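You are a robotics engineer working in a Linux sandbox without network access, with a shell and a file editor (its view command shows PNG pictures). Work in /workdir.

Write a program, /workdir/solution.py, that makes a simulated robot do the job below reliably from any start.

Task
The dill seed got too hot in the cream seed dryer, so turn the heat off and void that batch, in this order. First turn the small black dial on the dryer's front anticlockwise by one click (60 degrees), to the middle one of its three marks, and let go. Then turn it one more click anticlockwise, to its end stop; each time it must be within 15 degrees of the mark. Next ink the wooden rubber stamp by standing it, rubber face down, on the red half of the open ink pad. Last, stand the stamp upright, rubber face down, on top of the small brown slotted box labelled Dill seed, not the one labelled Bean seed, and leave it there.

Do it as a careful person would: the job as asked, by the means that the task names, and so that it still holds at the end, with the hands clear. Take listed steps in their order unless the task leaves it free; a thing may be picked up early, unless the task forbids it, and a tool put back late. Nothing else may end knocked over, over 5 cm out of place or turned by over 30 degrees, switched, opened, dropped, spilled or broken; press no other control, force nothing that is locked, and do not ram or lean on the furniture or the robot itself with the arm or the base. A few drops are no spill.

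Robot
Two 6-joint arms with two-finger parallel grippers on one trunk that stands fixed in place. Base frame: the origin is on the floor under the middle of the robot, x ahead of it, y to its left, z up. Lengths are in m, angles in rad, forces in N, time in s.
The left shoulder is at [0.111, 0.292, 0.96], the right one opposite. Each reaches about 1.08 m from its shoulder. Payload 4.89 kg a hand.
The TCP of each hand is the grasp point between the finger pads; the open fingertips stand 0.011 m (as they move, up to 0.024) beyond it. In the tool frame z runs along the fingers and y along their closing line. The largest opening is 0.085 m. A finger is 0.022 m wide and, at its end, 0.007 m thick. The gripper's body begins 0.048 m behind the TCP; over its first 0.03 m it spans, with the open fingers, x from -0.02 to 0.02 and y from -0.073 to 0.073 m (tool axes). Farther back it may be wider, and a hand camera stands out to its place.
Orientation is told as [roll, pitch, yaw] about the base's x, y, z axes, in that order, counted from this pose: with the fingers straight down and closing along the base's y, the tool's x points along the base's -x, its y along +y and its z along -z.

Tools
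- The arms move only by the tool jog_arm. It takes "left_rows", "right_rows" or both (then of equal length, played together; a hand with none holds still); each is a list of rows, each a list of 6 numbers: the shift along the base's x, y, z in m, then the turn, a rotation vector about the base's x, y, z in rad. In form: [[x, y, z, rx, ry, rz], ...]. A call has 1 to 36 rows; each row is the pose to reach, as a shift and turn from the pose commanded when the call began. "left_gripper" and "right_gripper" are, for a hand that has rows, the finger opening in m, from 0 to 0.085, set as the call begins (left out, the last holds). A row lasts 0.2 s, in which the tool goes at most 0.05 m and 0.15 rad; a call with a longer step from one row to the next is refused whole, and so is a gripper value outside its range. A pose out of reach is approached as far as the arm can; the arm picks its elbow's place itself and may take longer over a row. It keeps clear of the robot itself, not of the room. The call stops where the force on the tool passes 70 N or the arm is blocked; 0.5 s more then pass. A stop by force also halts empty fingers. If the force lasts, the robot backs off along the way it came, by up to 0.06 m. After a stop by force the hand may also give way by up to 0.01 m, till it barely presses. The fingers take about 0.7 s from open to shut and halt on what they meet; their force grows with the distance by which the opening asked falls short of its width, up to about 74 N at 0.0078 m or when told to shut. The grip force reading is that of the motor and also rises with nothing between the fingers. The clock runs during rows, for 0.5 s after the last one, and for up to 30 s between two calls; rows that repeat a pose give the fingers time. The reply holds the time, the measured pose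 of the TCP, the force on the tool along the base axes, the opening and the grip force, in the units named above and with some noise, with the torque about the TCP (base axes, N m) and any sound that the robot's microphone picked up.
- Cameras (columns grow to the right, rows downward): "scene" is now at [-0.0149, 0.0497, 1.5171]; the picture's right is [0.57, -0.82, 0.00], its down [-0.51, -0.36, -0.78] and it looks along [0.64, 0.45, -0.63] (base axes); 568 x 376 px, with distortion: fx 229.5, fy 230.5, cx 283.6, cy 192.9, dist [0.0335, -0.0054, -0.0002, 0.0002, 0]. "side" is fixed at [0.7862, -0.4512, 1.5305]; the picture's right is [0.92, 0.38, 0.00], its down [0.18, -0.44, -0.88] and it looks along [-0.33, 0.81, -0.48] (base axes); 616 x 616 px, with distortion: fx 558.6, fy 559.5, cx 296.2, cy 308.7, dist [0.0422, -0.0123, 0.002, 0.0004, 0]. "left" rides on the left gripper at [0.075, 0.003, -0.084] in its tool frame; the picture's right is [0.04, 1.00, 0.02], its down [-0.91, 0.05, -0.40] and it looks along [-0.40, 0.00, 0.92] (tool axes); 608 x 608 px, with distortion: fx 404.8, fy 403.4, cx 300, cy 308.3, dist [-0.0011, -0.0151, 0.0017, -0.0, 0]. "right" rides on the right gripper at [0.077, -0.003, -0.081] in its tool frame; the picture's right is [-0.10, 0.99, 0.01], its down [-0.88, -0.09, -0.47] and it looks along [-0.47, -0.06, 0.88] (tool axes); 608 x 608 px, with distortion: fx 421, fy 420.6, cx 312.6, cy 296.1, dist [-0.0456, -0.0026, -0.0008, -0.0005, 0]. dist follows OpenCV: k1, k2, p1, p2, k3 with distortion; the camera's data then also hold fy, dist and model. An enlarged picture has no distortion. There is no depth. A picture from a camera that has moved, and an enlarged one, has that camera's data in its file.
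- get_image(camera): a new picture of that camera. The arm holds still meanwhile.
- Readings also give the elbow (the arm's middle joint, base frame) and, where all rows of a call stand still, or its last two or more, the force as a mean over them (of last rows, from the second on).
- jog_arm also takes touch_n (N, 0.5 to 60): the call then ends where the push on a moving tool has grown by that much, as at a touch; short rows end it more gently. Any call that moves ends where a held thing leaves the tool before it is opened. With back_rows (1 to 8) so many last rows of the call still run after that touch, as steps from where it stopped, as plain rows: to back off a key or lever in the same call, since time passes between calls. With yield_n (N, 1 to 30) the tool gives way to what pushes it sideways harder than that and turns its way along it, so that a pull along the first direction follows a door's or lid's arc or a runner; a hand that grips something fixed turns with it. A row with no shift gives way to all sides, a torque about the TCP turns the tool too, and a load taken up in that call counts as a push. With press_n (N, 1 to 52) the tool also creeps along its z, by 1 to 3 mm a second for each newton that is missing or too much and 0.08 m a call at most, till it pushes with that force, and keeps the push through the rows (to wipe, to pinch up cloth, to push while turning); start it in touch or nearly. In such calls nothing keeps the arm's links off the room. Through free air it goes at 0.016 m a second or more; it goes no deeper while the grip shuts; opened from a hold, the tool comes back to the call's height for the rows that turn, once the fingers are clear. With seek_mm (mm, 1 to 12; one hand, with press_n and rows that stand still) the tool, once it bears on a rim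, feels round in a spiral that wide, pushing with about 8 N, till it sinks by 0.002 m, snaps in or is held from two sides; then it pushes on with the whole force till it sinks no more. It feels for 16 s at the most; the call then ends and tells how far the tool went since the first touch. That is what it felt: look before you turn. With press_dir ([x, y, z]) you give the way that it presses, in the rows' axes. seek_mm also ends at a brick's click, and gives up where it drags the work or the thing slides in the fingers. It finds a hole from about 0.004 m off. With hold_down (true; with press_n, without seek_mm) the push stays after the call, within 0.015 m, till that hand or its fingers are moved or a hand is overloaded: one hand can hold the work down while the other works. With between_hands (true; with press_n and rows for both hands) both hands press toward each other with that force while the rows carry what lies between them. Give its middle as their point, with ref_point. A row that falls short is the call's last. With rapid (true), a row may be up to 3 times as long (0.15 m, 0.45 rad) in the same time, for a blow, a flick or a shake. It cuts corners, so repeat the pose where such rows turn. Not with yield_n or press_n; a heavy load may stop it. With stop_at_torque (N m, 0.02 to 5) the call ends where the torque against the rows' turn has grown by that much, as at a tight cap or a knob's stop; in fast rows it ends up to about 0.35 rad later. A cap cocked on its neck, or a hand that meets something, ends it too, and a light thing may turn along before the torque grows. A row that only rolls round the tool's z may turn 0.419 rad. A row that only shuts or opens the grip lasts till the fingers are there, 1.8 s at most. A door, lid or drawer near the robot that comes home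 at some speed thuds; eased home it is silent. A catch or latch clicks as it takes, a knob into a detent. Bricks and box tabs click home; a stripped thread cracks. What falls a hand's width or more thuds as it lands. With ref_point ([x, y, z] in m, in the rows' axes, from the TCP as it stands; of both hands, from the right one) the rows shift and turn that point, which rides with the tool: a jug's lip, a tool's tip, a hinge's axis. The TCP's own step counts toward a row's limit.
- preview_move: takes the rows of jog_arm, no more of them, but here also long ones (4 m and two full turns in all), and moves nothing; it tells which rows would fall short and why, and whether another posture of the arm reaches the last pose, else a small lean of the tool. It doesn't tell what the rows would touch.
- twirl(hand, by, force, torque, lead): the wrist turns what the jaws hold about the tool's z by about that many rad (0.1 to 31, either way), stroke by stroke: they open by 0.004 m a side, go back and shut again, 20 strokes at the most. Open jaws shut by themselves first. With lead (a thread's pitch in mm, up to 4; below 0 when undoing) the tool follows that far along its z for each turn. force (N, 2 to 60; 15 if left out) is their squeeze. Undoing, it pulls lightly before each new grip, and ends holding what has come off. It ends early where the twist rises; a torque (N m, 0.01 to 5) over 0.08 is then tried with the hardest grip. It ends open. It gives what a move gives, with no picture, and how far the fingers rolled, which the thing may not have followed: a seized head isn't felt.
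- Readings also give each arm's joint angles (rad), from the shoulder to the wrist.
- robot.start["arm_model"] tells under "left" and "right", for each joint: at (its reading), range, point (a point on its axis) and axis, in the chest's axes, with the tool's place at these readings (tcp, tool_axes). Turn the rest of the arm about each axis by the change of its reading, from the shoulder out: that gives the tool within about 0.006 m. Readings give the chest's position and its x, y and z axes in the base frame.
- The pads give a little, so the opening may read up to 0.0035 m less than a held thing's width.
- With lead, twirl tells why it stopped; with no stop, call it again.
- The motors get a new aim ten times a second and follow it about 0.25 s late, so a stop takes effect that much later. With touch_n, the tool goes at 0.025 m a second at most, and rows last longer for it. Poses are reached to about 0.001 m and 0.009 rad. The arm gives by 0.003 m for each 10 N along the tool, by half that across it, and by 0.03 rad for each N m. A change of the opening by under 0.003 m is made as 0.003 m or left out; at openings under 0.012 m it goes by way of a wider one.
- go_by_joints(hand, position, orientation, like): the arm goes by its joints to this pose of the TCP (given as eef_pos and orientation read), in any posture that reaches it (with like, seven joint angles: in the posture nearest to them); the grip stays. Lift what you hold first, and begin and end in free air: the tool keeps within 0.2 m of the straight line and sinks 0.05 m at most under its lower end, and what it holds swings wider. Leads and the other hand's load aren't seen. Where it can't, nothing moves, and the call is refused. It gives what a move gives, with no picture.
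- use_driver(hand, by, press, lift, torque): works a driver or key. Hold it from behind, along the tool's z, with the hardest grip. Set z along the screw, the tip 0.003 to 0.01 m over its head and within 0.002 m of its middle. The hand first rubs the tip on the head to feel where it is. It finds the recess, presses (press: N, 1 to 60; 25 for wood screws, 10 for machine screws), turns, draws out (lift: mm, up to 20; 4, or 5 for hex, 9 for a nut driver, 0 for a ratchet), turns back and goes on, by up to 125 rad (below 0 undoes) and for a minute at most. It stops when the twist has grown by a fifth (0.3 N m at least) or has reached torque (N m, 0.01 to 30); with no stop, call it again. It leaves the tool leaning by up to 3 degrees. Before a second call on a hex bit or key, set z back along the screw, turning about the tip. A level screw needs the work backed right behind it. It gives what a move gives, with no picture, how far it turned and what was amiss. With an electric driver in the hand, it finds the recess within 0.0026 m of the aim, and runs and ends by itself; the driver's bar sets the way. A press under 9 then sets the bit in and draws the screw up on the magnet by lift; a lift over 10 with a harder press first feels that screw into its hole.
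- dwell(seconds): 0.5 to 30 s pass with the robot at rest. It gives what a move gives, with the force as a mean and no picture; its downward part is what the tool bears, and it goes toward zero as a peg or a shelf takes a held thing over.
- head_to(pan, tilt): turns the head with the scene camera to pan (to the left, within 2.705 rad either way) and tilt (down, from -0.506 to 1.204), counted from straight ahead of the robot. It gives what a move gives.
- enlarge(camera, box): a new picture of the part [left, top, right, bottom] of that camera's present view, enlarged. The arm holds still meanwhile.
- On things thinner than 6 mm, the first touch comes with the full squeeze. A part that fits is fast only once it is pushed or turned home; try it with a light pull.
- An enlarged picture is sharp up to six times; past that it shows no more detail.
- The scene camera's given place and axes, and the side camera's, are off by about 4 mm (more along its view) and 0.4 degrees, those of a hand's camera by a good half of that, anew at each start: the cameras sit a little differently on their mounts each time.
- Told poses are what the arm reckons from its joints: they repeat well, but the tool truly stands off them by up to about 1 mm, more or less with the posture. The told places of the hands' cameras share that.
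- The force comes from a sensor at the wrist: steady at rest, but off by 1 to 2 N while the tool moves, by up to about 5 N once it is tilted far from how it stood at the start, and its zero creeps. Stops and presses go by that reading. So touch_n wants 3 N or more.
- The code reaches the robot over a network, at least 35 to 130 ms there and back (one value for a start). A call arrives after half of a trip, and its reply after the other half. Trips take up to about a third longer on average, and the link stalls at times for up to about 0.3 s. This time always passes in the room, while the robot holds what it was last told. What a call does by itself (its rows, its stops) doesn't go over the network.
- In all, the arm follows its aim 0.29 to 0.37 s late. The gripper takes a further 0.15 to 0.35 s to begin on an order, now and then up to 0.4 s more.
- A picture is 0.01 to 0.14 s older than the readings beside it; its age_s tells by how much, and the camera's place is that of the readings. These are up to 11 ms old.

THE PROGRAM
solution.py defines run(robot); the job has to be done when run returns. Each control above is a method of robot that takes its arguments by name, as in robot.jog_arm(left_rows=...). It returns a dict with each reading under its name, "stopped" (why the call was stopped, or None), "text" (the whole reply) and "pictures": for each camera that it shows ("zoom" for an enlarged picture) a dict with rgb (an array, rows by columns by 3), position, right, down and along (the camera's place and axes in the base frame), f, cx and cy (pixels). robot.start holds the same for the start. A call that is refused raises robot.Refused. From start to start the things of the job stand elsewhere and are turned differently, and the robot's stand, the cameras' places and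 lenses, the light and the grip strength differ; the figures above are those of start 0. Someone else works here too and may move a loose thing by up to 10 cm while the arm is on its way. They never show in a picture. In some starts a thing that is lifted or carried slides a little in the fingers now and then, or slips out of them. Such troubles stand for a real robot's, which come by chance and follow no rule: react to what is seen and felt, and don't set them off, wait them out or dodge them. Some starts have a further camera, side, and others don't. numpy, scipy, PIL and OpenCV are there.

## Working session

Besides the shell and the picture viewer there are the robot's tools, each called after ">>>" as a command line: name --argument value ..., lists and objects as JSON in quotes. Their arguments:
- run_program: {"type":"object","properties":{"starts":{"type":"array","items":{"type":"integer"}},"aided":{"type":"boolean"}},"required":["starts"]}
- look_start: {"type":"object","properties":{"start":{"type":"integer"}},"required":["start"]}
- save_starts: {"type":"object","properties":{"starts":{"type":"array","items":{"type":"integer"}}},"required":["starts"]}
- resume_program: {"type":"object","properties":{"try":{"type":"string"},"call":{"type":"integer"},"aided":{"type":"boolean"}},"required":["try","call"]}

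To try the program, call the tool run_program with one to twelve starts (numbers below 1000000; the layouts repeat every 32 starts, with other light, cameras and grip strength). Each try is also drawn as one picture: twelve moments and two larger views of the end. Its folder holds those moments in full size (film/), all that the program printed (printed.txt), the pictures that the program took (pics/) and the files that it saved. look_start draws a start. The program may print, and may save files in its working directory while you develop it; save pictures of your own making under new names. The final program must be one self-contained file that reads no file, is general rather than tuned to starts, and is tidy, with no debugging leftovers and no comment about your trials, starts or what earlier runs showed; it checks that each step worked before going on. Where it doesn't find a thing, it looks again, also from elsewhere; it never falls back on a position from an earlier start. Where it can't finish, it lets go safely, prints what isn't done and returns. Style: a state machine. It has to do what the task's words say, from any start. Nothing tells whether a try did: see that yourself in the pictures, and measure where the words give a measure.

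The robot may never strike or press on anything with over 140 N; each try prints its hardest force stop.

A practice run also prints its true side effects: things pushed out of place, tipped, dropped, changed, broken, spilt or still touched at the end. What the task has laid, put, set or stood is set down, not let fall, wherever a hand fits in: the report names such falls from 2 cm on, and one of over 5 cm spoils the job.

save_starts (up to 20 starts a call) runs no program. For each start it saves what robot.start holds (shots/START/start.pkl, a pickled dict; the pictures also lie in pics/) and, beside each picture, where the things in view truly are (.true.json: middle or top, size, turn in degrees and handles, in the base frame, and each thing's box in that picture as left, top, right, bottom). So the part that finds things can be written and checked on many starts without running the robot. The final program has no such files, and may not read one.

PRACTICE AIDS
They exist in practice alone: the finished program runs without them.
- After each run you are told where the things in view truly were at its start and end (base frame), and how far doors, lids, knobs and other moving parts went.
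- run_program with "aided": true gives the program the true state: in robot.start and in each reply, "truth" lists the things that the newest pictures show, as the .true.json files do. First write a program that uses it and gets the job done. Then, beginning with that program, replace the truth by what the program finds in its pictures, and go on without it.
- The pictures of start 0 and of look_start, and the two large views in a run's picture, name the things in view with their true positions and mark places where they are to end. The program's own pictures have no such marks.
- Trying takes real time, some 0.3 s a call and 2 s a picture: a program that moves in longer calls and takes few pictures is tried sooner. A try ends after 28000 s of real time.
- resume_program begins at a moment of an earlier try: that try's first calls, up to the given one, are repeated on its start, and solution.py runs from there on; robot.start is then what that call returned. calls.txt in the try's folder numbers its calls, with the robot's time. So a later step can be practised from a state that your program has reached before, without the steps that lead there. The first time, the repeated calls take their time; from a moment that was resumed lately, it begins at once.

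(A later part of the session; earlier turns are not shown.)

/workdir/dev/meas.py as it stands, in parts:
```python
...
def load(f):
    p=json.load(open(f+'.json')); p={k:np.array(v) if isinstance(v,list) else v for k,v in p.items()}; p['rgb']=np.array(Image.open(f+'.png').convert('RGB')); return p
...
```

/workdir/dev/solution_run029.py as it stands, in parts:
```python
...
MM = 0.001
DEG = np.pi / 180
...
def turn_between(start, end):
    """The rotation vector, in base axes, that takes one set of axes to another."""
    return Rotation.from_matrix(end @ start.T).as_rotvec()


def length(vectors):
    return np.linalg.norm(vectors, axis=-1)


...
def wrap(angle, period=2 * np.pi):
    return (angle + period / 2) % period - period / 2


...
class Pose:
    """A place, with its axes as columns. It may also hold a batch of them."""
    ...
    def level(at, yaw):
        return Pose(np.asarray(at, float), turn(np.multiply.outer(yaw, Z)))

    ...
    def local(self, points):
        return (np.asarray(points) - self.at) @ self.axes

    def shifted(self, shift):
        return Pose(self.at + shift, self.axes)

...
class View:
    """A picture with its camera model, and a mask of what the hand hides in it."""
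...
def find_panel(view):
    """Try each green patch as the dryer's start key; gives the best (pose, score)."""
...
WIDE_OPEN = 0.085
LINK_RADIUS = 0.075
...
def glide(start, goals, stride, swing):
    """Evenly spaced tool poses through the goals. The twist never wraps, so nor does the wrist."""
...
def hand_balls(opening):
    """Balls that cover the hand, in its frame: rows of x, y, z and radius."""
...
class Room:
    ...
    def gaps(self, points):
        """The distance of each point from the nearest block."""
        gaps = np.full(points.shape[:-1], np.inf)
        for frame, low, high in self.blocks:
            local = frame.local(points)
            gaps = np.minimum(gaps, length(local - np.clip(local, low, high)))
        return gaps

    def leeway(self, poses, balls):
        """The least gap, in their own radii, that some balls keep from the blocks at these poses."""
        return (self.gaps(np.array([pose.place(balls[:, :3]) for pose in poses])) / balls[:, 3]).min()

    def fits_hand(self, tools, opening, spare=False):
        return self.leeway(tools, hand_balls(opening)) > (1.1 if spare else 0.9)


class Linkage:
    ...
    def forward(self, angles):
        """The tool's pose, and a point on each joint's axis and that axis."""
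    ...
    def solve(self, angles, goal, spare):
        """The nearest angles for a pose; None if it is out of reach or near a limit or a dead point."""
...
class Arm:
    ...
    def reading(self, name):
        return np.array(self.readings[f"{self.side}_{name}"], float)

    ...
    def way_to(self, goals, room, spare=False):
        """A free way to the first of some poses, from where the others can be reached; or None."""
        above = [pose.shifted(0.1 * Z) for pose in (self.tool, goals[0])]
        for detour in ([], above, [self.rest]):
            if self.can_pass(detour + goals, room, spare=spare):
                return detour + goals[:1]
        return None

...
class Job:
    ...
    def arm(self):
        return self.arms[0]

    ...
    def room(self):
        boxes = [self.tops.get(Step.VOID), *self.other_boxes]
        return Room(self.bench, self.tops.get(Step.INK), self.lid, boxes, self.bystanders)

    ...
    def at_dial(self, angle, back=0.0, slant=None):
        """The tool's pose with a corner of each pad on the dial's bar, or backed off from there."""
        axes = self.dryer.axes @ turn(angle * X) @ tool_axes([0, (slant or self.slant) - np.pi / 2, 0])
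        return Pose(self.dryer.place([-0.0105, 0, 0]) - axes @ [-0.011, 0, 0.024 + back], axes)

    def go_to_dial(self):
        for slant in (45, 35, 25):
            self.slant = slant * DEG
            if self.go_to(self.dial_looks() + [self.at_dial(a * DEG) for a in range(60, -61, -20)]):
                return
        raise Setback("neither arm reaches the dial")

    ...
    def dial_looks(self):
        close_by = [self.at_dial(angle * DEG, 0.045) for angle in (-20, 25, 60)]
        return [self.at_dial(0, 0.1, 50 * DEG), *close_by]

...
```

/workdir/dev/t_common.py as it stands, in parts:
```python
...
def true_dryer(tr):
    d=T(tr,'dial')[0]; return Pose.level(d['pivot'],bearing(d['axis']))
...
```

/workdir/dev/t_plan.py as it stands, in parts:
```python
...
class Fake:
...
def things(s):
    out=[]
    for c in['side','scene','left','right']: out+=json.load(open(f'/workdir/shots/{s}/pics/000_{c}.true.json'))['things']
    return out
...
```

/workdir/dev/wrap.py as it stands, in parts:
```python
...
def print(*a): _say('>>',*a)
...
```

```bash
cd /workdir && ls runs/029_start176 runs/029_start176/pics | head -40; cat dev/t_common.py; ls dev; cat dev/ed.py
```

```text
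runs/029_start176:
calls.txt
film.png
printed.txt
solution.py
import sys,pickle,glob,time,json
sys.path.insert(0,'/workdir/dev')
src=''.join(open(f).read() for f in sorted(glob.glob('/workdir/parts/[1-9]_*.py')))
open('/workdir/dev/sol.py','w').write(src)
from sol import *
import base
np.set_printoptions(precision=1,suppress=True,linewidth=200)
def T(tr,n): return [t for t in tr if n in t['name']]
def true_dryer(tr):
    d=T(tr,'dial')[0]; return Pose.level(d['pivot'],bearing(d['axis']))
def loadlog(run):
    out=[];last=None
    for tag,cam,p,tr,r in pickle.load(open(run+'/log.pkl','rb')):
        r=r or last; last=r
        v=View(p); tool=None
        if cam in('left','right'):
            tool=Pose(*base.pose(r,cam)); hide_fingers(v,tool,r[cam+'_opening'])
        out.append((tag,v,tr,tool))
    return out
OLD=sorted(glob.glob('/workdir/runs/00[34]_*'))

def overlay(v,poses,size=400,reach=0.06,centre=None):
    p0=poses[0]; c=p0.place([0,0,-0.028]) if centre is None else centre
    r=reach/length(c-v.camera.at)*v.focal[0]; o=v.project(c)-r; k=size/(2*r)
    im=cv2.warpAffine((np.clip(v.rgb*(0.6+0.4*v.open[...,None])*1.15,0,1)*255).astype(np.uint8),np.array([[k,0,-k*o[0]],[0,k,-k*o[1]]],float),(size,size),flags=cv2.INTER_CUBIC)
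    for p,col in zip(poses,[(0,255,0),(0,80,255),(255,0,255)]):
        pts,tg,w=stamp_outline(p.local(v.camera.at)[None])
        for u,ww in zip((v.project(p.place(pts[0]))-o)*k,w[0]):
            if ww>0.05: cv2.circle(im,(int(round(u[0]*8)),int(round(u[1]*8))),10 if ww>0.5 else 6,col,-1,cv2.LINE_AA,3)
    return im
def sheet(ims,out,cols=4):
    ims=list(ims)
    while len(ims)%cols: ims.append(np.zeros_like(ims[0]))
    cv2.imwrite(out,np.vstack([np.hstack(ims[i:i+cols]) for i in range(0,len(ims),cols)])[...,::-1])
class Shot: pass
def shots(run):
    out={};last=None;tr={}
    for i,(n,k,r,state) in enumerate(pickle.load(open((run if '/' in run else '/workdir/runs/'+run)+'/log.pkl','rb'))):
        if 'left_eef_pos' in r: last=r
        now={}
        for t in (r.get('truth') or [])[::-1]: tr[t['name']]=now[t['name']]=t
        if n in('get_image','enlarge'):
            p=list(r['pictures'].values())[0]; p['rgb']=cv2.imdecode(p['jpg'],1)
            s=Shot(); s.i=i; s.pic=p; s.cam=k['camera']; s.zoom=n=='enlarge'; s.state=state; s.truth=dict(tr); s.now=now; s.tool=None; s.r=last
            if s.cam!='scene':
                s.tool=Pose(np.array(last[s.cam+'_eef_pos']),tool_axes(last[s.cam+'_orientation'])); s.opening=last[s.cam+'_opening']
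            out[i]=s
    return out
def view(s):
    v=View(s.pic)
    if s.tool: hide_fingers(v,s.tool,s.opening)
    return v
def tstamp(s):
    st=s.truth['rubber stamp']; ball=np.array(st['handles'][0]); ax=unit(ball-st['centre'])
    if st['tilt']<2: return Pose.level(ball+0.0015*Z,st['yaw']*DEG)
    z=turn(unit(np.cross(Z,ax))*st['tilt']*DEG)@Z; x=turn(st['yaw']*DEG*Z)@X; x=unit(x-z*(x@z))
    return Pose(ball+0.0015*ax,np.column_stack([x,np.cross(z,x),z]))
def tbox(s): b=s.truth['seed drying box']; return Pose.level(np.array(b['centre'])+0.015*Z,b['yaw']*DEG)
def tpad(s): b=s.truth['ink pad']; return Pose.level(b['top'],b['yaw']*DEG)
def tdryer(s): return true_dryer(list(s.truth.values()))
def topview(v,p,half=0.075,size=400):
    a=np.linspace(-half,half,size); c,o=v.colours(p.place(lattice(a,a[::-1],0)[:,:,0].transpose(1,0,2)))
    return (np.clip(c*(0.55+0.45*o[...,None])*1.1,0,1)*255).astype(np.uint8)
def small(v,size=400): return cv2.resize((v.rgb*255).astype(np.uint8),(size,size),interpolation=cv2.INTER_AREA)
base.py
by_cache
drop.py
drop2.py
dump.py
ed.py
few.py
griptest.py
griptest2.py
kin.py
meas.py
meas2.py
mk_replay.py
moved.py
parts_run012
parts_run017
parts_run022b
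parts_run029
peek.py
plan.txt
proto.py
replay.py
sol.py
solution_run012.py
solution_run029.py
surveys.pkl
sweep.py
t1.py
t10.py
t2.py
t27.py
t3.py
t4.py
t5.py
t6.py
t7.py
t8.py
t9.py
t_107.py
t_148.py
t_70.py
t_70b.py
t_by.py
t_by20.py
t_byall.py
t_calls.py
t_common.py
t_dial.py
t_flat.py
t_hand.py
t_hand2.py
t_hold.py
t_lid.py
t_lying.py
t_mc.py
t_mount.py
t_mount2.py
t_moves.py
t_pad.py
t_pad2.py
t_pad3.py
t_panel.py
t_place.py
t_plan.py
t_seat.py
t_slide.py
t_slide2.py
t_slides_all.py
t_surv.py
t_sw.py
t_up.py
t_x.py
wrap.py
G,V,S,A,P,J=['/workdir/parts/'+n for n in('1_geometry.py','2_vision.py','3_stamp.py','4_arm.py','5_plan.py','6_job.py')]
def sub(p,a,b):
    s=open(p).read(); assert s.count(a)==1,(p,a,s.count(a)); open(p,'w').write(s.replace(a,b))
def span(p,a,b,new):
    s=open(p).read(); i=s.index(a); j=s.index(b,i) if b else len(s); open(p,'w').write(s[:i]+new+s[j:]); return s[i:j]ls: cannot access 'runs/029_start176/pics': No such file or directory
```

```bash
cd /workdir && cat dev/griptest2.py; for s in 67 70 163; do echo == $s; wc -l runs/031_start$s/trace.txt; cat runs/031_start$s/printed.txt | head -50 | cut -c1-200; done
```

```text
# ---- development: how securely do deeper grips hold the ball?
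def _test(self):
    _JOB[0]=self
    d=_true('seed dryer heat dial'); self.dryer=Pose.level(d['pivot'],bearing(d['axis']))
    self.work_with(min(self.arms,key=lambda a:length(a.rest.at-self.bench.place([0,-0.58,0]))))
    next(self.bench_views()); 
    for y in (-0.6,-0.5,-0.7):
        if _ball()[0] is None: self.sweep(-0.04,[y],0)
    res={}; arm=self.arm; first=True
    try:
      for n in range(36):
        b,st=_ball()
        if b is None or st['tilt']>5: _say('>> fell',n); break
        depth=(0.005,0.018)[n%2]
        yaw=self.bench.yaw+wrap(st['yaw']*DEG+np.pi/2-self.bench.yaw,np.pi)
        g=Pose(b-depth*Z,tool_axes([0,0,yaw]))
        if first: self.go_to([g.shifted(0.12*Z)]); first=False; arm=self.arm
        arm.move(g.shifted(0.07*Z),opening=0.046); arm.move(g,stride=0.01)
        s0=arm.follow([arm.tool]*3,2*BALL_RADIUS-0.0048); f0=float(arm.reading('finger_force')); o0=arm.opening; p0=arm.tool.local(_ball()[0])*1000
        up=g.shifted(0.04*Z)
        s1=arm.carry([up,up.shifted(0.03*self.bench.axes[:,0]),up,up.shifted(0.03*self.bench.axes[:,0]),up]); f1=float(arm.reading('finger_force')); p1=arm.tool.local(_ball()[0])*1000; tilt=_ball()[1]['tilt']
        _say(n,depth,'P' if s0 else '','X' if s1 else '',o0,f0,p0,'|',arm.opening,f1,p1,tilt,arm.reading('ft_force'))
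        if n<2: arm.look()
        if not s1: arm.feel_toward(g.shifted(-0.01*Z),0.002)
        arm.set_opening(0.052); arm.move(g.shifted(0.08*Z),stride=0.02); arm.look()
        res.setdefault(depth,[]).append(f"{'P' if s0 else ''}{'X' if s1 else ''}{length(p1-p0):.0f}")
    finally:
      for k,v in res.items(): _say('>> ',k,*v)
Job.run=_test
== 67
75 runs/031_start67/trace.txt
 0.005 1 1 1 1 1 0 0 1 1 1 1 1 1 1 1 1 1 0
 0.018 0 20 0 0 24 1 1 1 1 17 26 1 43 1 1 0 1 41 cpu 3
== 70
74 runs/031_start70/trace.txt
fell 35
 0.005 1 0 0 1 1 0 1 1 X41 1 1 0 0 1 1 X42 1 1
 0.018 22 1 0 1 1 1 1 0 1 1 1 1 1 1 0 1 1 cpu 3
== 163
75 runs/031_start163/trace.txt
 0.005 1 X40 1 0 0 1 1 1 1 0 0 0 1 1 0 1 1 1
 0.018 41 1 0 0 1 1 25 1 40 1 2 1 1 0 2 1 1 1 cpu 3
```

```bash
cd /workdir && grep -c "" runs/*/printed.txt | wc -l; grep -l "slipped\|has slid" runs/*/printed.txt | while read f; do echo "$f: $(grep -c slipped $f) out, $(grep -c 'has slid' $f) slid; $(tail -1 $f | cut -c1-80)"; done; cat dev/wrap.py
```

```text
166
runs/011_start64/printed.txt: 1 out, 2 slid; The job is done. cpu 161
runs/011_start67/printed.txt: 1 out, 0 slid; The job is done. cpu 156
runs/011_start70/printed.txt: 1 out, 0 slid; The job is done. cpu 164
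runs/011_start74/printed.txt: 1 out, 0 slid; The job is done. cpu 150
runs/011_start79/printed.txt: 1 out, 0 slid; The job is done. cpu 160
runs/017_start107/printed.txt: 0 out, 1 slid; The job is done. cpu 86
runs/021_start47/printed.txt: 1 out, 0 slid; The job is done. cpu 197
runs/022_start64/printed.txt: 1 out, 0 slid; The job is done. cpu 197
runs/022_start67/printed.txt: 2 out, 0 slid; The job is done. cpu 275
runs/022_start70/printed.txt: 2 out, 0 slid; Not done: stand the stamp on the Dill seed box. cpu 395
runs/022_start74/printed.txt: 1 out, 0 slid; Not done: ink the stamp on the pad; stand the stamp on the Dill seed box. cpu 28
runs/022_start79/printed.txt: 1 out, 0 slid; The job is done. cpu 202
runs/023_start67/printed.txt: 4 out, 0 slid; The job is done. cpu 266
runs/023_start69/printed.txt: 3 out, 0 slid; The job is done. cpu 286
runs/023_start70/printed.txt: 1 out, 0 slid; The job is done. cpu 222
runs/023_start74/printed.txt: 1 out, 0 slid; The job is done. cpu 155
runs/023_start79/printed.txt: 2 out, 1 slid; The job is done. cpu 234
runs/025_start107/printed.txt: 1 out, 0 slid; Not done: ink the stamp on the pad; stand the stamp on the Dill seed box. cpu 72
runs/025_start163/printed.txt: 1 out, 0 slid; The job is done. cpu 149
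runs/025_start47/printed.txt: 1 out, 0 slid; The job is done. cpu 127
runs/025_start67/printed.txt: 1 out, 0 slid; Not done: ink the stamp on the pad; stand the stamp on the Dill seed box. cpu 28
runs/025_start69/printed.txt: 2 out, 0 slid; The job is done. cpu 161
runs/025_start76/printed.txt: 1 out, 0 slid; The job is done. cpu 326
runs/025_start79/printed.txt: 1 out, 0 slid; The job is done. cpu 184
runs/028_start70/printed.txt: 2 out, 0 slid; The job is done. cpu 420
runs/029_start180/printed.txt: 1 out, 0 slid; Not done: ink the stamp on the pad; stand the stamp on the Dill seed box.


# ---- development wrapper
import pickle as _pk, time as _tm, builtins as _bi, traceback as _tb
_LOG=[];_TXT=[];_TRUTH={}
def _say(*a):
    with np.printoptions(precision=1,suppress=True): _TXT.append(' '.join(str(x) for x in a))
def print(*a): _say('>>',*a)
def _true(name):
    return _TRUTH.get(name)
def _ball():
    st=_true('rubber stamp')
    if st is None: return None,None
    b=np.array(st['handles'][0]); return b+0.0015*unit(b-st['centre']),st
def _stamp_err(p):
    b,st=_ball()
    if b is None: return f'at {np.round(p.at,3).tolist()} tilt {p.tilt/DEG:.0f} yaw {p.yaw/DEG:.0f}'
    return f"err {np.round((p.at-b)*1000,1).tolist()} tilt {p.tilt/DEG:.0f}/{st['tilt']} dyaw {wrap(p.yaw/DEG-st['yaw'],180):.0f}"
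class _Rob:
    def __init__(s,r): s._r=r; s.start=r.start; s.Refused=r.Refused; _LOG.append(('start',None,r.start,None)); s._note(r.start)
    def _note(s,out):
        if out.get('pictures'): _TRUTH.pop('rubber stamp',None)
        for t in (out.get('truth') or [])[::-1]:
            if not (t['name']=='seed drying box' and _JOB[0] and _JOB[0].dryer and length(_JOB[0].bench.local(t['centre'])[:2]-[-0.086,-0.325])<0.02): _TRUTH[t['name']]=t
    def __getattr__(s,n):
        def f(**k):
            k=_HOOK(s._r,n,k) or k
            out=getattr(s._r,n)(**k); s._note(out)
            _LOG.append((n,k,out,_STATE[0]))
            if out.get('stopped'): _say('   stop:',out['stopped'][:90])
            if 'heard' in out.get('text',''): _say('   ',[l for l in out['text'].split('\n') if 'heard' in l][0][:80])
            return out
        return f
_STATE=[None];_JOB=[None]
def _HOOK(r,n,k): return None
def _trace(name,fmt):
    f=globals()[name]
    def g(*a,**k):
        t=_tm.process_time(); out=f(*a,**k)
        try: _say('   ',name,f'#{len(_LOG)-1}',fmt(out,*a),f'{_tm.process_time()-t:.1f}s')
        except Exception as e: _say('   ',name,'?',repr(e))
        return out
    globals()[name]=g
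def _dry(p):
    d=_true('seed dryer heat dial')
    if p is None or d is None: return ''
    return np.round(Pose.level(d['pivot'],bearing(d['axis'])).local(p.at)*1000,1).tolist()
def _top(p,pat):
    t=_true('ink pad' if pat is PAD else 'seed drying box')
    if t is None: return np.round(p.at,3).tolist()
    return np.round((p.at-(np.array(t['top']) if pat is PAD else np.array(t['centre'])+0.015*Z))*1000).astype(int).tolist()
_trace('find_panel',lambda o,*a:(round(float(o[1]),2),_dry(o[0])))
_trace('fit_dial',lambda o,*a:(round(float(o[1]),2),_dry(o[0])))
_trace('read_dial',lambda o,*a:(round(o[0]/DEG),round(float(o[1]),2),(_true('seed dryer heat dial') or {}).get('now')))
_trace('find_tops',lambda o,pat,*a:('pad' if pat is PAD else 'box',[(round(float(s),2),_top(p,pat)) for p,s in o]))
_trace('camera_offset',lambda o,*a:(np.round(o[0]*1000,1).tolist(),round(float(o[1]),2)))
_trace('find_bystanders',lambda o,v,*a:(len(v),np.round(np.array(o).reshape(-1,6)*1000).astype(int).tolist()))
_trace('read_label',lambda o,*a:o)
_trace('find_stamp',lambda o,*a:(round(float(o[1]),2),_stamp_err(o[0])))
_trace('slide_in',lambda o,v,e:('SLID' if o else 'steady',_stamp_err(_JOB[0].arm.tool@(o or e))))
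_trace('plan_pick',lambda o,*a:o and (o[0].side,np.round(lean_and_twist(o[1].axes)/DEG).tolist()))
def _state(name):
    f=getattr(Job,name)
    def g(self,*a):
        _STATE[0]=name; _JOB[0]=self
        _say(name.upper(),f'#{len(_LOG)-1}',self.arm.side,'t',self.arm.readings['clock'],'op',self.arm.opening,self.arm.reading('finger_force'),'F',self.arm.reading('ft_force'))
        return f(self,*a)
    setattr(Job,name,g)
for _s in State:
    if _s is not State.END: _state(_s.name.lower())
def _meth(name,fmt):
    f=getattr(Job,name)
    def g(self,*a):
        out=f(self,*a); _say('   ',name,f'#{len(_LOG)-1}',fmt(self,out)); return out
    setattr(Job,name,g)
_LAST={}
for _n in('fit_stamp','best_of'):
    def _mk(n):
        f=globals()[n]
        def g(*a,**k):
            _LAST[n]=f(*a,**k); return _LAST[n]
        globals()[n]=g
    _mk(_n)
_meth('spot_target',lambda j,o:(bool(o),round(float(_LAST['best_of'][1]),2),_top(j.target,PAD if j.inking else BOX)))
_meth('stamp_in_place',lambda j,o:(bool(o),round(float(_LAST['fit_stamp'][1]),2),_stamp_err(_LAST['fit_stamp'][0])))
_run=run
def run(robot):
    try: _run(_Rob(robot))
    except Exception: _say('>> CRASH',_tb.format_exc()[-700:])
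    finally:
        open('trace.txt','w').write('\n'.join(_TXT)+'\n')
        for _,_,out,_ in _LOG:
            for p in (out.get('pictures') or {}).values():
                if 'rgb' in p: p['jpg']=cv2.imencode('.png',np.asarray(p.pop('rgb')))[1]
        _pk.dump(_LOG,open('log.pkl','wb'))
        _bi.print('\n'.join(t[3:] for t in _TXT if t.startswith('>>') and not t.startswith('>> Done'))[-500:],f'cpu {_tm.process_time():.0f}')
```

```bash
cd /workdir && cat dev/t_calls.py; cat runs/030_start180/printed.txt | head -20; grep -n "slipp\|left the tool" runs/030_start180/trace.txt | head
```

```text
import sys,pickle,numpy as np
np.set_printoptions(precision=1,suppress=True)
L=pickle.load(open(f'/workdir/runs/{sys.argv[1]}/log.pkl','rb'))
for rg in sys.argv[2:]:
    a,b=map(int,rg.split('-'))
    for i in range(a,b+1):
        n,k,r,st=L[i]
        if n!='jog_arm': continue
        h='left' if 'left_rows' in k else 'right'
        t=[t for t in r.get('truth') or [] if 'stamp' in t['name']]
        print(i,len(k[h+'_rows']),'ask',k.get(h+'_gripper') and round(k[h+'_gripper'],4),'op',r[h+'_opening'],'g',r[h+'_finger_force'],'F',r[h+'_ft_force'],'z',r[h+'_eef_pos'][2],(r['stopped'] or '')[11:50],[l[:60] for l in r['text'].split('\n') if 'heard' in l])
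    print()
tool [-129. -650.  117.] [0.002, 0.0, 0.15] 0.0271 0.0
 [0.171, 0.51]
stopped in row 15 (right hand): the held thing left the tool; the commanded pose is now the measured one
170.5 rubber stamp [-227. -520.  -78.] 64 3.0
170.5 ink pad [ -69. -746.   14.] None 53.0
170.5 ink pad [ -95. -721.    8.] 0 53.0
 rubber stamp [-246. -518. -159.] 62 -58.0
 ink pad [ -69. -746.   14.] None 53.0
 ink pad [ -95. -721.    8.] 0 53.0
 rubber stamp [-273. -515. -316.] 74 -141.0
 ink pad [ -69. -746.   14.] None 53.0
 ink pad [ -95. -721.    8.] 0 53.0grep: runs/030_start180/trace.txt: No such file or directory
```

>>> save_starts --starts '[176]'

```text
shots/176: start.pkl, pics/000_scene.true.json, pics/000_right.true.json, pics/000_left.true.json, pics/000_side.true.json
```

```bash
cd /workdir/dev && cat > t_176.py <<'E'
from t_common import *
import sys
for n in sys.argv[1:]:
    st=pickle.load(open(f'/workdir/shots/{n}/start.pkl','rb'))
    tr=[]
    for f in glob.glob(f'/workdir/shots/{n}/pics/*.true.json'):
        j=json.load(open(f)); tr+= j if isinstance(j,list) else j.get('things',j)
    v=View(st['pictures']['scene'])
    d,s=find_panel(v)
    try:
        t=true_dryer(tr); print(n,round(float(s),2),t.local(d.at)*1000,wrap(d.yaw-t.yaw)/DEG)
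    except Exception as e: print(n,s,d.at,repr(e))
E
OMP_NUM_THREADS=1 python3 t_176.py 176; ls ../shots | tr '\n' ' '
```

```text
176 0.87 [-11.3   6.3   7.3] 1.6463982436209272
0 1 10 11 116 12 13 14 148 15 16 17 176 18 19 2 20 21 22 23 24 25 26 27 28 29 3 30 31 4 5 52 59 6 7 8 84 9 91 
```

View /workdir/shots/176/pics/000_scene.png

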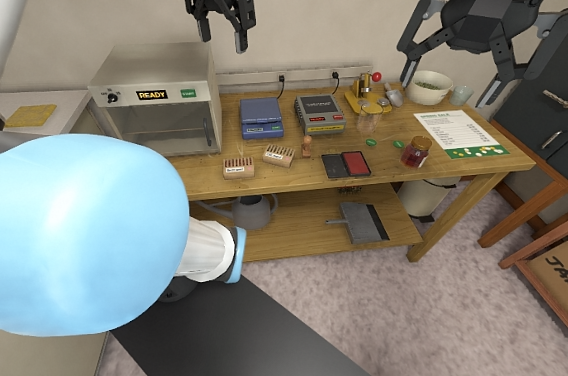

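```bash
cd /workdir/dev && cat t_plan.py | head -70; cat > t_176b.py <<'E'
from t_common import *
import sys
class R: pass
n=sys.argv[1]
st=pickle.load(open(f'/workdir/shots/{n}/start.pkl','rb'))
r=R(); r.start=st
j=Job(r)
d,s=find_panel(View(st['pictures']['scene']))
print({k:st[k] for k in st if 'eef' in k or 'joint' in k or 'orient' in k})
rng=np.random.default_rng(0)
for k in range(8):
    j.dryer=Pose.level(d.at+(k>0)*rng.normal(0,0.01,3),d.yaw+(k>0)*rng.normal(0,0.04))
    out=[]
    for slant in (45,35,25):
        j.slant=slant*DEG
        goals=j.dial_looks()+[j.at_dial(a*DEG) for a in range(60,-61,-20)]
        out.append([ (len(w) if w else 0) for w in (arm.way_to(goals,j.room) for arm in j.arms)])
    print(k,out)
E
OMP_NUM_THREADS=1 python3 t_176b.py 176
```

```text
from t_common import *
def orientation_of(axes): return Rotation.from_matrix(axes @ DOWN).as_euler('xyz')
class Fake:
    class Refused(Exception): pass
    def __init__(s,st):
        s.start=st; s.r=dict(st); s.k={h:Linkage(st,h) for h in('left','right')}
    def jog_arm(s,**k):
        h='left' if 'left_rows' in k else 'right'; r=s.r=dict(s.r); L=s.k[h]
        t=Pose(np.array(r[h+'_eef_pos']),tool_axes(r[h+'_orientation'])); q=np.array(r[h+'_joint angles']); prev=np.zeros(6)
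        for row in k[h+'_rows']:
            row=np.array(row); assert length(row[:3]-prev[:3])<=0.05 and length(turn_between(turn(prev[3:]),turn(row[3:])))<=0.15; prev=row
            p=Pose(t.at+row[:3],turn(row[3:])@t.axes); a=L.solve(q[L.used],p,False)
            if a is None: print('   !unreachable',h,p.at*1000,q); break
            q[L.used]=a; r[h+'_eef_pos']=p.at; r[h+'_orientation']=orientation_of(p.axes)
        r[h+'_joint angles']=q
        if h+'_gripper' in k: r[h+'_opening']=k[h+'_gripper']
        return r
def things(s):
    out=[]
    for c in['side','scene','left','right']: out+=json.load(open(f'/workdir/shots/{s}/pics/000_{c}.true.json'))['things']
    return out
def setup(s,verbose=True):
    st=pickle.load(open(f'/workdir/shots/{s}/start.pkl','rb')); tr=things(s)
    j=Job(Fake(st)); j.dryer=true_dryer(tr)
    j.go_to_dial(); looks=j.dial_looks(); msg=[s,round(j.dryer.yaw/DEG),j.arm.side,round(j.slant/DEG)]
    j.arm.move(*looks); j.arm.move(*[j.at_dial(a*DEG) for a in range(60,-61,-10)],j.at_dial(-60*DEG,0.04)); j.park(j.arm)
    for a in j.arms: a.look=lambda a=a: a.side[0]
    j.work_with(min(j.arms, key=lambda arm: length(arm.rest.at - j.bench.place([0, -0.58, 0]))))
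    msg+=[''.join(v) for m,v in itertools.islice(j.bench_views(),4 if verbose else 1)]
    if verbose: j.park(j.arm); j.work_with(min(j.arms, key=lambda arm: length(arm.rest.at - j.bench.place([0, -0.58, 0])))); next(j.bench_views())
    p=T(tr,'pad')[0]; j.tops[Step.INK]=Pose.level(p['top'],p['yaw']*DEG); j.lid=lid_places(j.tops[Step.INK])[1]
    b=[b for b in T(tr,'drying box') if abs(j.bench.local(b['centre'])[1]+0.325)>0.01][0]; j.tops[Step.VOID]=Pose.level(np.array(b['centre'])+0.015*Z,b['yaw']*DEG)
    j.other_boxes=[j.bench@Pose.level([-0.086,-0.325,0.03],-90*DEG)]
    p=T(tr,'stamp')[0]; j.stamp=Pose.level(np.array(p['handles'][0])+0.0015*Z,p['yaw']*DEG)
    if verbose: print(*msg,nviews(j,j.other_boxes[0].at,0.2),nviews(j,j.tops[Step.VOID].at,0.2),end=' | ')
    return j
def nviews(j,p,d): return len(list(itertools.islice(j.views_of(p,d),3)))
def transfer(j,depth=0):
    j.arm.look=lambda: 0
    for a in j.arms: a.look=lambda: 0
    n=nviews(j,j.stamp.at*[1,1,0]+(j.bench.at[2]+0.05)*Z,0.15); t=time.time()
    plan=plan_pick(j.arms,j.stamp,j.target,j.room)
    if plan is None:
        if depth>1: raise Setback('loop')
        arm,grip,end=plan_shift(j.arms,j.stamp,j.target,j.room); j.work_with(arm); arm.move(*approach_path(grip),grip,*shift_path(grip,end),end,end.backed(APPROACH))
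        j.stamp=end@grip.inverse()@j.stamp
        return f'SHIFT{np.round(lean_and_twist(j.bench.axes.T@grip.axes)/DEG)} {length(end.at-grip.at)*1000:.0f}mm h{wrap(bearing(j.stamp.axes[:,2])-j.bench.yaw)/DEG:.0f} {time.time()-t:.0f}s; '+transfer(j,depth+1)
    arm,grip=plan; j.work_with(arm); arm.move(*approach_path(grip),grip,opening=0.031)
    held=grip.inverse()@j.stamp; path,end=plan_carry(arm,held,j.target,j.room)
    arm.move(*path,end,end.backed(APPROACH)); j.stamp=end@held
    o=lambda p:np.round(lean_and_twist(j.bench.axes.T@p.axes)/DEG).astype(int).tolist()
    return f'{n} {arm.side[0]} {o(grip)}>{o(end)} bow{np.ptp([j.bench.local(q.at)[0] for q in path]-np.linspace(*[j.bench.local(q.at)[0] for q in(path[0],path[-1])],len(path)))*1000:.0f} {time.time()-t:.1f}s'
if __name__=='__main__':
  for s in map(int,sys.argv[1:]) if sys.argv[1:] else range(32):
    try:
        j=setup(s); j.todo=j.todo[2:]
        for _ in range(2): print(transfer(j),end=' | '); j.todo.pop(0)
        print(nviews(j,j.stamp.at*[1,1,0]+(j.bench.at[2]+0.05)*Z,0.15)); j.park(j.arm)
    except Setback as e: print('SETBACK',e)
{'left_eef_pos': [0.3605, 0.4293, 1.3029], 'left_orientation': [0.0, 0.0, 0.0], 'left_joint angles': [-0.494, -0.414, 0.0, 1.461, 1.047, 1.571, -0.494], 'right_eef_pos': [0.3851, 0.0466, 1.3185], 'right_orientation': [0.0, 0.0, -0.002], 'right_joint angles': [0.724, 0.26, 0.0, 0.805, 1.066, 1.571, 0.724]}
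0 [[0, 0], [0, 0], [0, 0]]
1 [[0, 0], [0, 0], [0, 0]]
2 [[0, 0], [0, 0], [0, 0]]
3 [[0, 0], [0, 0], [0, 0]]
4 [[0, 0], [0, 0], [0, 0]]
5 [[1, 0], [0, 0], [0, 0]]
6 [[0, 0], [0, 0], [0, 0]]
7 [[0, 0], [0, 0], [0, 0]]
```

```bash
cd /workdir/dev && cat > t_176c.py <<'E'
from t_plan import *
np.set_printoptions(precision=2)
n=sys.argv[1]
st=pickle.load(open(f'/workdir/shots/{n}/start.pkl','rb'))
j=Job(Fake(st))
d,s=find_panel(View(st['pictures']['scene']))
def why(self, goals, room, opening=WIDE_OPEN, spare=False):
    poses = glide(self.tool, goals, 0.04, 0.3)
    if not room.fits_hand(poses, opening, spare): return 'hand',[round(room.leeway([p],hand_balls(opening)),2) for p in poses]
    angles = self.reading("joint angles")[self.linkage.used]
    for i,pose in enumerate(poses):
        a = self.linkage.solve(angles, pose, spare)
        if a is None:
            tool, points, axes = self.linkage.forward(angles)
            jac=np.hstack([np.cross(axes, tool.at - points), 0.3 * axes]).T
            return 'ik',i,len(poses),angles,np.linalg.svd(jac)[1][-1]
        angles=a
        joints = self.linkage.forward(angles)[1][2:5]
        if room.gaps(np.linspace(joints[:-1], joints[1:], 6)).min() < LINK_RADIUS: return 'link',i
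    return True,angles
print(j.arms[0].linkage.limits)
for dr in (d,true_dryer(things(n))):
  j.dryer=dr; print(dr.at,dr.yaw)
  for slant in (45,35,25):
    j.slant=slant*DEG
    goals=j.dial_looks()+[j.at_dial(a*DEG) for a in range(60,-61,-20)]
    for arm in j.arms:
        above = [pose.shifted(0.1 * Z) for pose in (arm.tool, goals[0])]
        for det in ([],above,[arm.rest]): print(slant,arm.side,len(det),why(arm,det+goals,j.room))
E
OMP_NUM_THREADS=1 python3 t_176c.py 176
```

```text
[[-2.97  2.97]
 [-1.66  1.95]
 [ 0.03  2.86]
 [-1.15  4.76]
 [-2.97  2.97]
 [-3.05  3.05]]
[0.25 0.78 1.12] 0.7786870932889703
45 left 0 ('ik', 14, 32, array([-2.23, -1.07,  2.34,  1.62,  0.81, -1.4 ]), np.float64(0.034339806558292135))
45 left 2 ('ik', 20, 38, array([-2.23, -1.07,  2.34,  1.62,  0.81, -1.4 ]), np.float64(0.03433980655829151))
45 left 1 ('ik', 16, 34, array([-2.23, -1.07,  2.34,  1.62,  0.81, -1.4 ]), np.float64(0.03433980655829183))
45 right 0 ('ik', 8, 41, array([1.14, 0.72, 0.34, 1.36, 1.68, 0.78]), np.float64(0.040483278486811214))
45 right 2 ('ik', 2, 47, array([0.72, 0.44, 0.33, 0.77, 1.57, 0.73]), np.float64(0.042310967036086194))
45 right 1 ('ik', 41, 71, array([1.31, 0.81, 0.43, 1.72, 1.84, 0.63]), np.float64(0.050503568514015225))
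35 left 0 ('ik', 13, 32, array([-2.57, -1.06,  2.27,  0.94,  0.62, -1.95]), np.float64(0.030349009064983216))
35 left 2 ('ik', 19, 38, array([-2.57, -1.06,  2.27,  0.94,  0.62, -1.95]), np.float64(0.0303490090649832))
35 left 1 ('ik', 15, 34, array([-2.57, -1.06,  2.27,  0.94,  0.62, -1.95]), np.float64(0.03034900906499146))
35 right 0 ('ik', 8, 41, array([1.14, 0.72, 0.34, 1.36, 1.68, 0.78]), np.float64(0.040483278486811214))
35 right 2 ('ik', 2, 47, array([0.72, 0.44, 0.33, 0.77, 1.57, 0.73]), np.float64(0.042310967036086194))
35 right 1 ('ik', 41, 71, array([1.31, 0.81, 0.43, 1.72, 1.84, 0.63]), np.float64(0.050503568514015225))
25 left 0 ('ik', 13, 33, array([-2.73, -0.96,  2.28,  0.54,  0.6 , -2.28]), np.float64(0.041176795188061915))
25 left 2 ('ik', 19, 39, array([-2.73, -0.96,  2.28,  0.54,  0.6 , -2.28]), np.float64(0.04117679518784562))
25 left 1 ('ik', 15, 35, array([-2.73, -0.96,  2.28,  0.54,  0.6 , -2.28]), np.float64(0.04117679518819001))
25 right 0 ('ik', 8, 42, array([1.14, 0.72, 0.34, 1.36, 1.68, 0.78]), np.float64(0.040483278486811214))
25 right 2 ('ik', 2, 48, array([0.72, 0.44, 0.33, 0.77, 1.57, 0.73]), np.float64(0.042310967036086194))
25 right 1 ('ik', 41, 72, array([1.31, 0.81, 0.43, 1.72, 1.84, 0.63]), np.float64(0.050503568514015225))
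[0.26 0.78 1.11] 0.7499520231387335
45 left 0 (True, array([-2.15, -0.3 ,  2.1 ,  0.86,  0.64, -1.43]))
45 left 2 (True, array([-2.15, -0.3 ,  2.1 ,  0.86,  0.64, -1.43]))
45 left 1 (True, array([-2.15, -0.3 ,  2.1 ,  0.86,  0.64, -1.43]))
45 right 0 ('ik', 8, 41, array([1.14, 0.74, 0.32, 1.35, 1.69, 0.79]), np.float64(0.037826322712123765))
45 right 2 ('ik', 2, 47, array([0.72, 0.44, 0.33, 0.77, 1.57, 0.73]), np.float64(0.042310967036086194))
45 right 1 ('ik', 41, 71, array([1.3 , 0.84, 0.39, 1.71, 1.85, 0.64]), np.float64(0.0463547211723932))
35 left 0 ('ik', 13, 32, array([-2.46, -1.04,  2.32,  1.12,  0.6 , -1.81]), np.float64(0.03300824461870571))
35 left 2 ('ik', 19, 38, array([-2.46, -1.04,  2.32,  1.12,  0.6 , -1.81]), np.float64(0.033008244618716424))
35 left 1 ('ik', 15, 34, array([-2.46, -1.04,  2.32,  1.12,  0.6 , -1.81]), np.float64(0.03300824461870166))
35 right 0 ('ik', 8, 41, array([1.14, 0.74, 0.32, 1.35, 1.69, 0.79]), np.float64(0.037826322712123765))
35 right 2 ('ik', 2, 47, array([0.72, 0.44, 0.33, 0.77, 1.57, 0.73]), np.float64(0.042310967036086194))
35 right 1 ('ik', 41, 71, array([1.3 , 0.84, 0.39, 1.71, 1.85, 0.64]), np.float64(0.0463547211723932))
25 left 0 ('ik', 13, 33, array([-2.62, -0.95,  2.32,  0.68,  0.55, -2.17]), np.float64(0.0412025926536139))
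25 left 2 ('ik', 19, 39, array([-2.62, -0.95,  2.32,  0.68,  0.55, -2.17]), np.float64(0.04120259265313084))
25 left 1 ('ik', 15, 35, array([-2.62, -0.95,  2.32,  0.68,  0.55, -2.17]), np.float64(0.04120259265380028))
25 right 0 ('ik', 8, 42, array([1.14, 0.74, 0.32, 1.35, 1.69, 0.79]), np.float64(0.037826322712123765))
25 right 2 ('ik', 2, 48, array([0.72, 0.44, 0.33, 0.77, 1.57, 0.73]), np.float64(0.042310967036086194))
25 right 1 ('ik', 41, 72, array([1.3 , 0.84, 0.39, 1.71, 1.85, 0.64]), np.float64(0.0463547211723932))
```

```bash
cd /workdir/dev && cat t_mc.py; nproc; cat > t_dialmc.py <<'E'
from t_plan import *
from multiprocessing import Pool
def one(s):
    st=pickle.load(open(f'/workdir/shots/{s}/start.pkl','rb')); d=true_dryer(things(s))
    rng=np.random.default_rng(s); out=[]
    for sig in (0.012,0.04):
      o=''
      for k in range(12):
        j=Job(Fake(st))
        j.dryer=Pose.level(d.at+rng.normal(0,1,3)*[sig,sig,0.01],d.yaw+rng.normal(0,2.5*sig))
        try: j.go_to_dial(); o+=f'{j.arm.side[0]}{round(j.slant/DEG)//10} '
        except Setback: o+='-- '
      out.append(o)
    return s,np.round(d.at,2).tolist(),round(d.yaw/DEG),out
if __name__=='__main__':
  with Pool(4) as p:
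    for r in p.imap(one,list(range(32))+[176]): print(*r[:3],' | '.join(r[3]))
E
OMP_NUM_THREADS=1 python3 t_dialmc.py
```

```text
from t_plan import *
rng=np.random.default_rng(int(sys.argv[1]))
def legs(j):
    for a in j.arms: a.look=lambda: 0
    n=nviews(j,j.stamp.at*[1,1,0]+(j.bench.at[2]+0.05)*Z,0.15)
    if n<2: raise Setback('views')
    arm,grip=plan_pick(j.arms,j.stamp,j.target,j.room); j.work_with(arm); arm.move(*approach_path(grip),grip,opening=0.031)
    j.held=arm.tool.inverse()@j.stamp; xs=[]
    for k in range(12):
        j.carry_stamp(); xs.append(j.bench.local(j.stamp.at)[0])
        if j.way_to_go<0.03: break
    else: raise Setback('legs')
    path,end=plan_carry(arm,j.held,j.target,j.room); arm.move(*path,end,end.backed(APPROACH)); j.stamp=end@j.held; j.held=None
    return k+1,round(min(xs)*1000)
for it in range(int(sys.argv[2])):
    s=int(rng.integers(32)); j=setup(s,False); j.todo=j.todo[2:]
    P=j.bench.local([j.stamp.at,j.tops[Step.INK].at,j.tops[Step.VOID].at])[:,:2]
    while True:
        c=np.array([rng.uniform(-0.14,0.03),rng.uniform(-0.95,-0.1)]); d=length(P-c).min()
        if 0.125<d<0.16 and length(c-[-0.086,-0.325])>0.09 and (c[1]<-0.3 or c[0]<-0.05): break
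    j.bystanders=[((*c-[0.048,0.036],0),(*c+[0.048,0.036],0.24))]; t=time.time()
    try:
        n=nviews(j,j.other_boxes[0].at,0.2),nviews(j,j.tops[Step.VOID].at,0.2); out=[]
        for _ in range(2): out.append(legs(j)); j.todo.pop(0)
        m=nviews(j,j.stamp.at*[1,1,0]+(j.bench.at[2]+0.05)*Z,0.15)
        print('ok' if m>1 else 'FEW',s,n,out,m,f'{time.time()-t:.0f}s',flush=True)
    except Setback as e: print('SETBACK',s,(c*1000).round(),(P*1000).round().tolist(),j.todo[0].name,e,f'{time.time()-t:.0f}s',flush=True)
2
0 [0.32, 0.8, 1.11] 43 l4 l4 l4 l4 l4 l4 l4 l4 l4 l4 l4 l4  | l4 l4 l4 l4 l4 l4 l4 l4 l4 l4 l4 l4 
1 [0.71, 0.49, 1.12] 7 l4 l4 l4 l4 l4 l4 l4 l4 l4 l4 l4 l4  | l4 l4 l4 l4 l4 l4 l4 l4 l4 l4 l4 l4 
2 [0.74, 0.36, 1.11] 1 l4 l4 l4 l4 l4 l4 l4 l4 l4 l4 l4 l4  | l4 l4 l4 l4 l4 l4 l4 l4 l4 l4 l4 l4 
3 [0.74, 0.34, 1.11] 6 l4 l4 l4 l4 l4 l4 l4 l4 l4 l4 l4 l4  | l4 l4 l4 l4 l4 l4 l4 l4 l4 l4 l4 l4 
4 [0.74, 0.42, 1.11] 6 l4 l4 l4 l4 l4 l4 l4 l4 l4 l4 l4 l4  | l4 l4 l4 l4 l4 l4 l4 l4 l4 l4 l4 l4 
5 [0.83, -0.19, 1.1] -41 l4 l4 l4 l4 l4 l4 l4 l4 l4 l4 l4 l4  | l4 l4 l4 l4 l4 l4 l4 l4 l4 l4 l4 l4 
6 [0.77, -0.25, 1.11] -45 l4 l4 l4 l4 l4 l4 l4 l4 l4 l4 l4 l4  | l4 l4 l4 l4 l4 l4 l4 l4 l4 l4 l4 l4 
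7 [0.8, 0.4, 1.11] 1 l4 l4 l4 l4 l4 l4 l4 l4 l4 l4 l4 l4  | l4 l4 l4 l4 l4 l4 l4 l4 l4 l4 l4 l4 
8 [0.76, 0.43, 1.12] 3 l4 l4 l4 l4 l4 l4 l4 l4 l4 l4 l4 l4  | l4 l4 l4 l4 l4 l4 l4 l4 l4 l4 l4 l4 
9 [0.72, 0.39, 1.11] 4 l4 l4 l4 l4 l4 l4 l4 l4 l4 l4 l4 l4  | l4 l4 l4 l4 l4 l4 l4 l4 l4 l4 l4 l4 
10 [0.78, 0.43, 1.12] 1 l4 l4 l4 l4 l4 l4 l4 l4 l4 l4 l4 l4  | l4 l4 l4 l4 l4 l4 l4 l4 l4 l4 l4 l4 
11 [0.74, 0.43, 1.12] 2 l4 l4 l4 l4 l4 l4 l4 l4 l4 l4 l4 l4  | l4 l4 l4 l4 l4 l4 l4 l4 l4 l4 l4 l4 
12 [0.77, 0.42, 1.11] 1 l4 l4 l4 l4 l4 l4 l4 l4 l4 l4 l4 l4  | l4 l4 l4 l4 l4 l4 l4 l4 l4 l4 l4 l4 
13 [0.77, 0.4, 1.12] 0 l4 l4 l4 l4 l4 l4 l4 l4 l4 l4 l4 l4  | l4 l4 l4 l4 l4 l4 l4 l4 l4 l4 l4 l4 
14 [0.72, 0.34, 1.12] 0 l4 l4 l4 l4 l4 l4 l4 l4 l4 l4 l4 l4  | l4 l4 l4 l4 l4 l4 l4 l4 l4 l4 l4 l4 
15 [0.84, 0.32, 1.11] -7 l4 l4 l4 l4 l4 l4 l4 l4 l4 l4 l4 l4  | l4 l4 l4 l4 l4 l4 l4 l4 l4 l4 l4 l4 
16 [0.26, 0.78, 1.11] 43 l4 l4 -- l4 l4 -- -- -- l4 l4 l4 l4  | l4 -- -- l4 -- l4 l4 l4 -- l4 l4 l4 
17 [0.4, 0.78, 1.1] 39 l4 l4 l4 l4 l4 l4 l4 l4 l4 l4 l4 l4  | l4 l4 l4 l4 l4 l4 l4 l4 l4 l4 l4 l4 
18 [0.78, 0.43, 1.12] 1 l4 l4 l4 l4 l4 l4 l4 l4 l4 l4 l4 l4  | l4 l4 l4 l4 l4 l4 l4 l4 l4 l4 l4 l4 
19 [0.28, 0.85, 1.11] 45 l4 l4 l4 l4 l4 l4 l4 l4 l4 l4 l4 l4  | l4 l4 l4 l4 l4 l4 l4 l4 l4 -- l4 l4 
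20 [0.66, 0.49, 1.12] 7 l4 l4 l4 l4 l4 l4 l4 l4 l4 l4 l4 l4  | l4 l4 l4 l4 l4 l4 l4 l4 l4 l4 l4 l4 
21 [0.81, -0.38, 1.12] -51 r4 r4 r4 r4 r4 r4 r4 r4 r4 r4 r4 r4  | r4 -- r4 r4 r3 r4 r4 r3 r4 r4 r4 r4 
22 [0.72, 0.48, 1.1] 5 l4 l4 l4 l4 l4 l4 l4 l4 l4 l4 l4 l4  | l4 l4 l4 l4 l4 l4 l4 l4 l4 l4 l4 l4 
23 [0.76, 0.41, 1.12] 1 l4 l4 l4 l4 l4 l4 l4 l4 l4 l4 l4 l4  | l4 l4 l4 l4 l4 l4 l4 l4 l4 l4 l4 l4 
24 [0.72, 0.36, 1.11] 2 l4 l4 l4 l4 l4 l4 l4 l4 l4 l4 l4 l4  | l4 l4 l4 l4 l4 l4 l4 l4 l4 l4 l4 l4 
25 [0.75, 0.38, 1.11] 3 l4 l4 l4 l4 l4 l4 l4 l4 l4 l4 l4 l4  | l4 l4 l4 l4 l4 l4 l4 l4 l4 l4 l4 l4 
26 [0.74, 0.36, 1.11] 2 l4 l4 l4 l4 l4 l4 l4 l4 l4 l4 l4 l4  | l4 l4 l4 l4 l4 l4 l4 l4 l4 l4 l4 l4 
27 [0.27, 0.78, 1.12] 42 l4 l4 -- -- l4 -- l4 -- l4 l4 -- l4  | l4 l4 l4 l4 l4 -- -- l4 -- -- -- -- 
28 [0.72, 0.43, 1.1] 1 l4 l4 l4 l4 l4 l4 l4 l4 l4 l4 l4 l4  | l4 l4 l4 l4 l4 l4 l4 l4 l4 l4 l4 l4 
29 [0.78, 0.28, 1.12] -4 l4 l4 l4 l4 l4 l4 l4 l4 l4 l4 l4 l4  | l4 l4 l4 l4 l4 l4 l4 l4 l4 l4 l4 l4 
30 [0.76, -0.27, 1.11] -45 l4 l4 l4 l4 l4 l4 l4 l4 l4 l4 l4 l4  | l4 l4 l3 l4 r4 l4 l4 l4 l4 l4 l4 l4 
31 [0.79, -0.24, 1.1] -41 l4 l4 l4 l4 l4 l4 l4 l4 l4 l4 l4 l4  | l4 l4 l4 l4 r4 l4 l4 l4 l4 l4 l4 l4 
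176 [0.26, 0.78, 1.11] 43 l4 -- -- -- -- -- l4 -- l4 l4 l4 --  | -- -- -- l4 l4 -- l4 l4 l4 l4 -- l4 
```

```bash
cd /workdir/dev && cat > t_slant.py <<'E'
from t_plan import *
np.set_printoptions(precision=3)
def agil(arm,goals,room):
    poses = glide(arm.tool, goals, 0.02, 0.15)
    lw=room.leeway(poses,hand_balls(WIDE_OPEN))
    angles = arm.reading("joint angles")[arm.linkage.used]; L=arm.linkage; m=9; fr=9
    for goal in poses:
        for _ in range(40):
            tool, points, axes = L.forward(angles)
            miss = np.concatenate([goal.at - tool.at, 0.3 * turn_between(tool.axes, goal.axes)])
            jac=np.hstack([np.cross(axes, tool.at - points), 0.3 * axes]).T
            if length(miss)<MM: break
            ch=np.linalg.lstsq(jac,miss,rcond=1e-3)[0]; angles=angles+ch*min(1,0.4/abs(ch).max())
        else: return 'X'
        m=min(m,np.linalg.svd(jac)[1][-1]); fr=min(fr,np.minimum(angles-L.limits[:,0],L.limits[:,1]-angles).min())
    return f'{m:.3f}/{fr:.2f}/{lw:.2f}'
for n in (16,27,19,21):
    st=pickle.load(open(f'/workdir/shots/{n}/start.pkl','rb')); d=true_dryer(things(n))
    for dx in (0.04,0,-0.02,-0.04,-0.07):
        j=Job(Fake(st)); j.dryer=d.shifted(dx*d.axes[:,0]); o=[]
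        for slant in (25,35,45,55,60,65):
            j.slant=slant*DEG
            o.append(agil(j.arms[n==21],j.dial_looks()+[j.at_dial(a*DEG) for a in range(60,-61,-20)],j.room))
        print(n,dx,*o)
E
OMP_NUM_THREADS=1 python3 t_slant.py
```

```text
16 0.04 0.008/-0.00/2.37 0.034/0.08/2.20 0.060/0.20/1.98 0.062/0.32/1.71 0.062/0.38/1.56 0.062/0.43/1.35
16 0 X X 0.031/0.13/1.98 0.042/0.24/1.71 0.042/0.30/1.56 0.042/0.35/1.35
16 -0.02 X X X 0.030/0.21/1.71 0.030/0.26/1.56 0.030/0.31/1.35
16 -0.04 X X X 0.010/0.17/1.71 0.010/0.22/1.56 0.010/0.28/1.35
16 -0.07 X X X X X X
27 0.04 0.019/0.03/2.37 0.042/0.12/2.20 0.048/0.24/1.98 0.048/0.36/1.71 0.048/0.41/1.56 0.048/0.47/1.35
27 0 X X 0.022/0.17/1.98 0.022/0.28/1.71 0.022/0.33/1.56 0.022/0.39/1.35
27 -0.02 X X X X X X
27 -0.04 X X X X X X
27 -0.07 X X X X X X
19 0.04 0.027/0.13/2.37 0.049/0.22/2.20 0.060/0.32/1.98 0.060/0.44/1.71 0.060/0.50/1.56 0.060/0.56/1.35
19 0 0.034/0.03/2.37 0.046/0.12/2.20 0.046/0.24/1.98 0.046/0.36/1.71 0.046/0.42/1.56 0.046/0.47/1.35
19 -0.02 0.015/-0.00/2.37 0.037/0.08/2.20 0.037/0.20/1.98 0.037/0.32/1.71 0.037/0.38/1.56 0.037/0.43/1.35
19 -0.04 X 0.019/0.05/2.20 0.025/0.16/1.98 0.025/0.28/1.71 0.025/0.33/1.56 0.025/0.39/1.35
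19 -0.07 X X X X X X
21 0.04 0.042/0.07/2.37 0.046/0.12/2.20 0.048/0.24/1.98 X X X
21 0 0.038/0.05/2.37 0.047/0.13/2.20 0.052/0.26/1.98 X X X
21 -0.02 0.036/0.04/2.37 0.048/0.14/2.20 0.054/0.27/1.98 0.001/-0.03/1.71 X X
21 -0.04 0.035/0.04/2.37 0.049/0.15/2.20 0.056/0.29/1.98 0.018/0.12/1.71 X X
21 -0.07 0.035/0.04/2.37 0.052/0.17/2.20 0.059/0.31/1.98 0.028/0.21/1.71 X X
```

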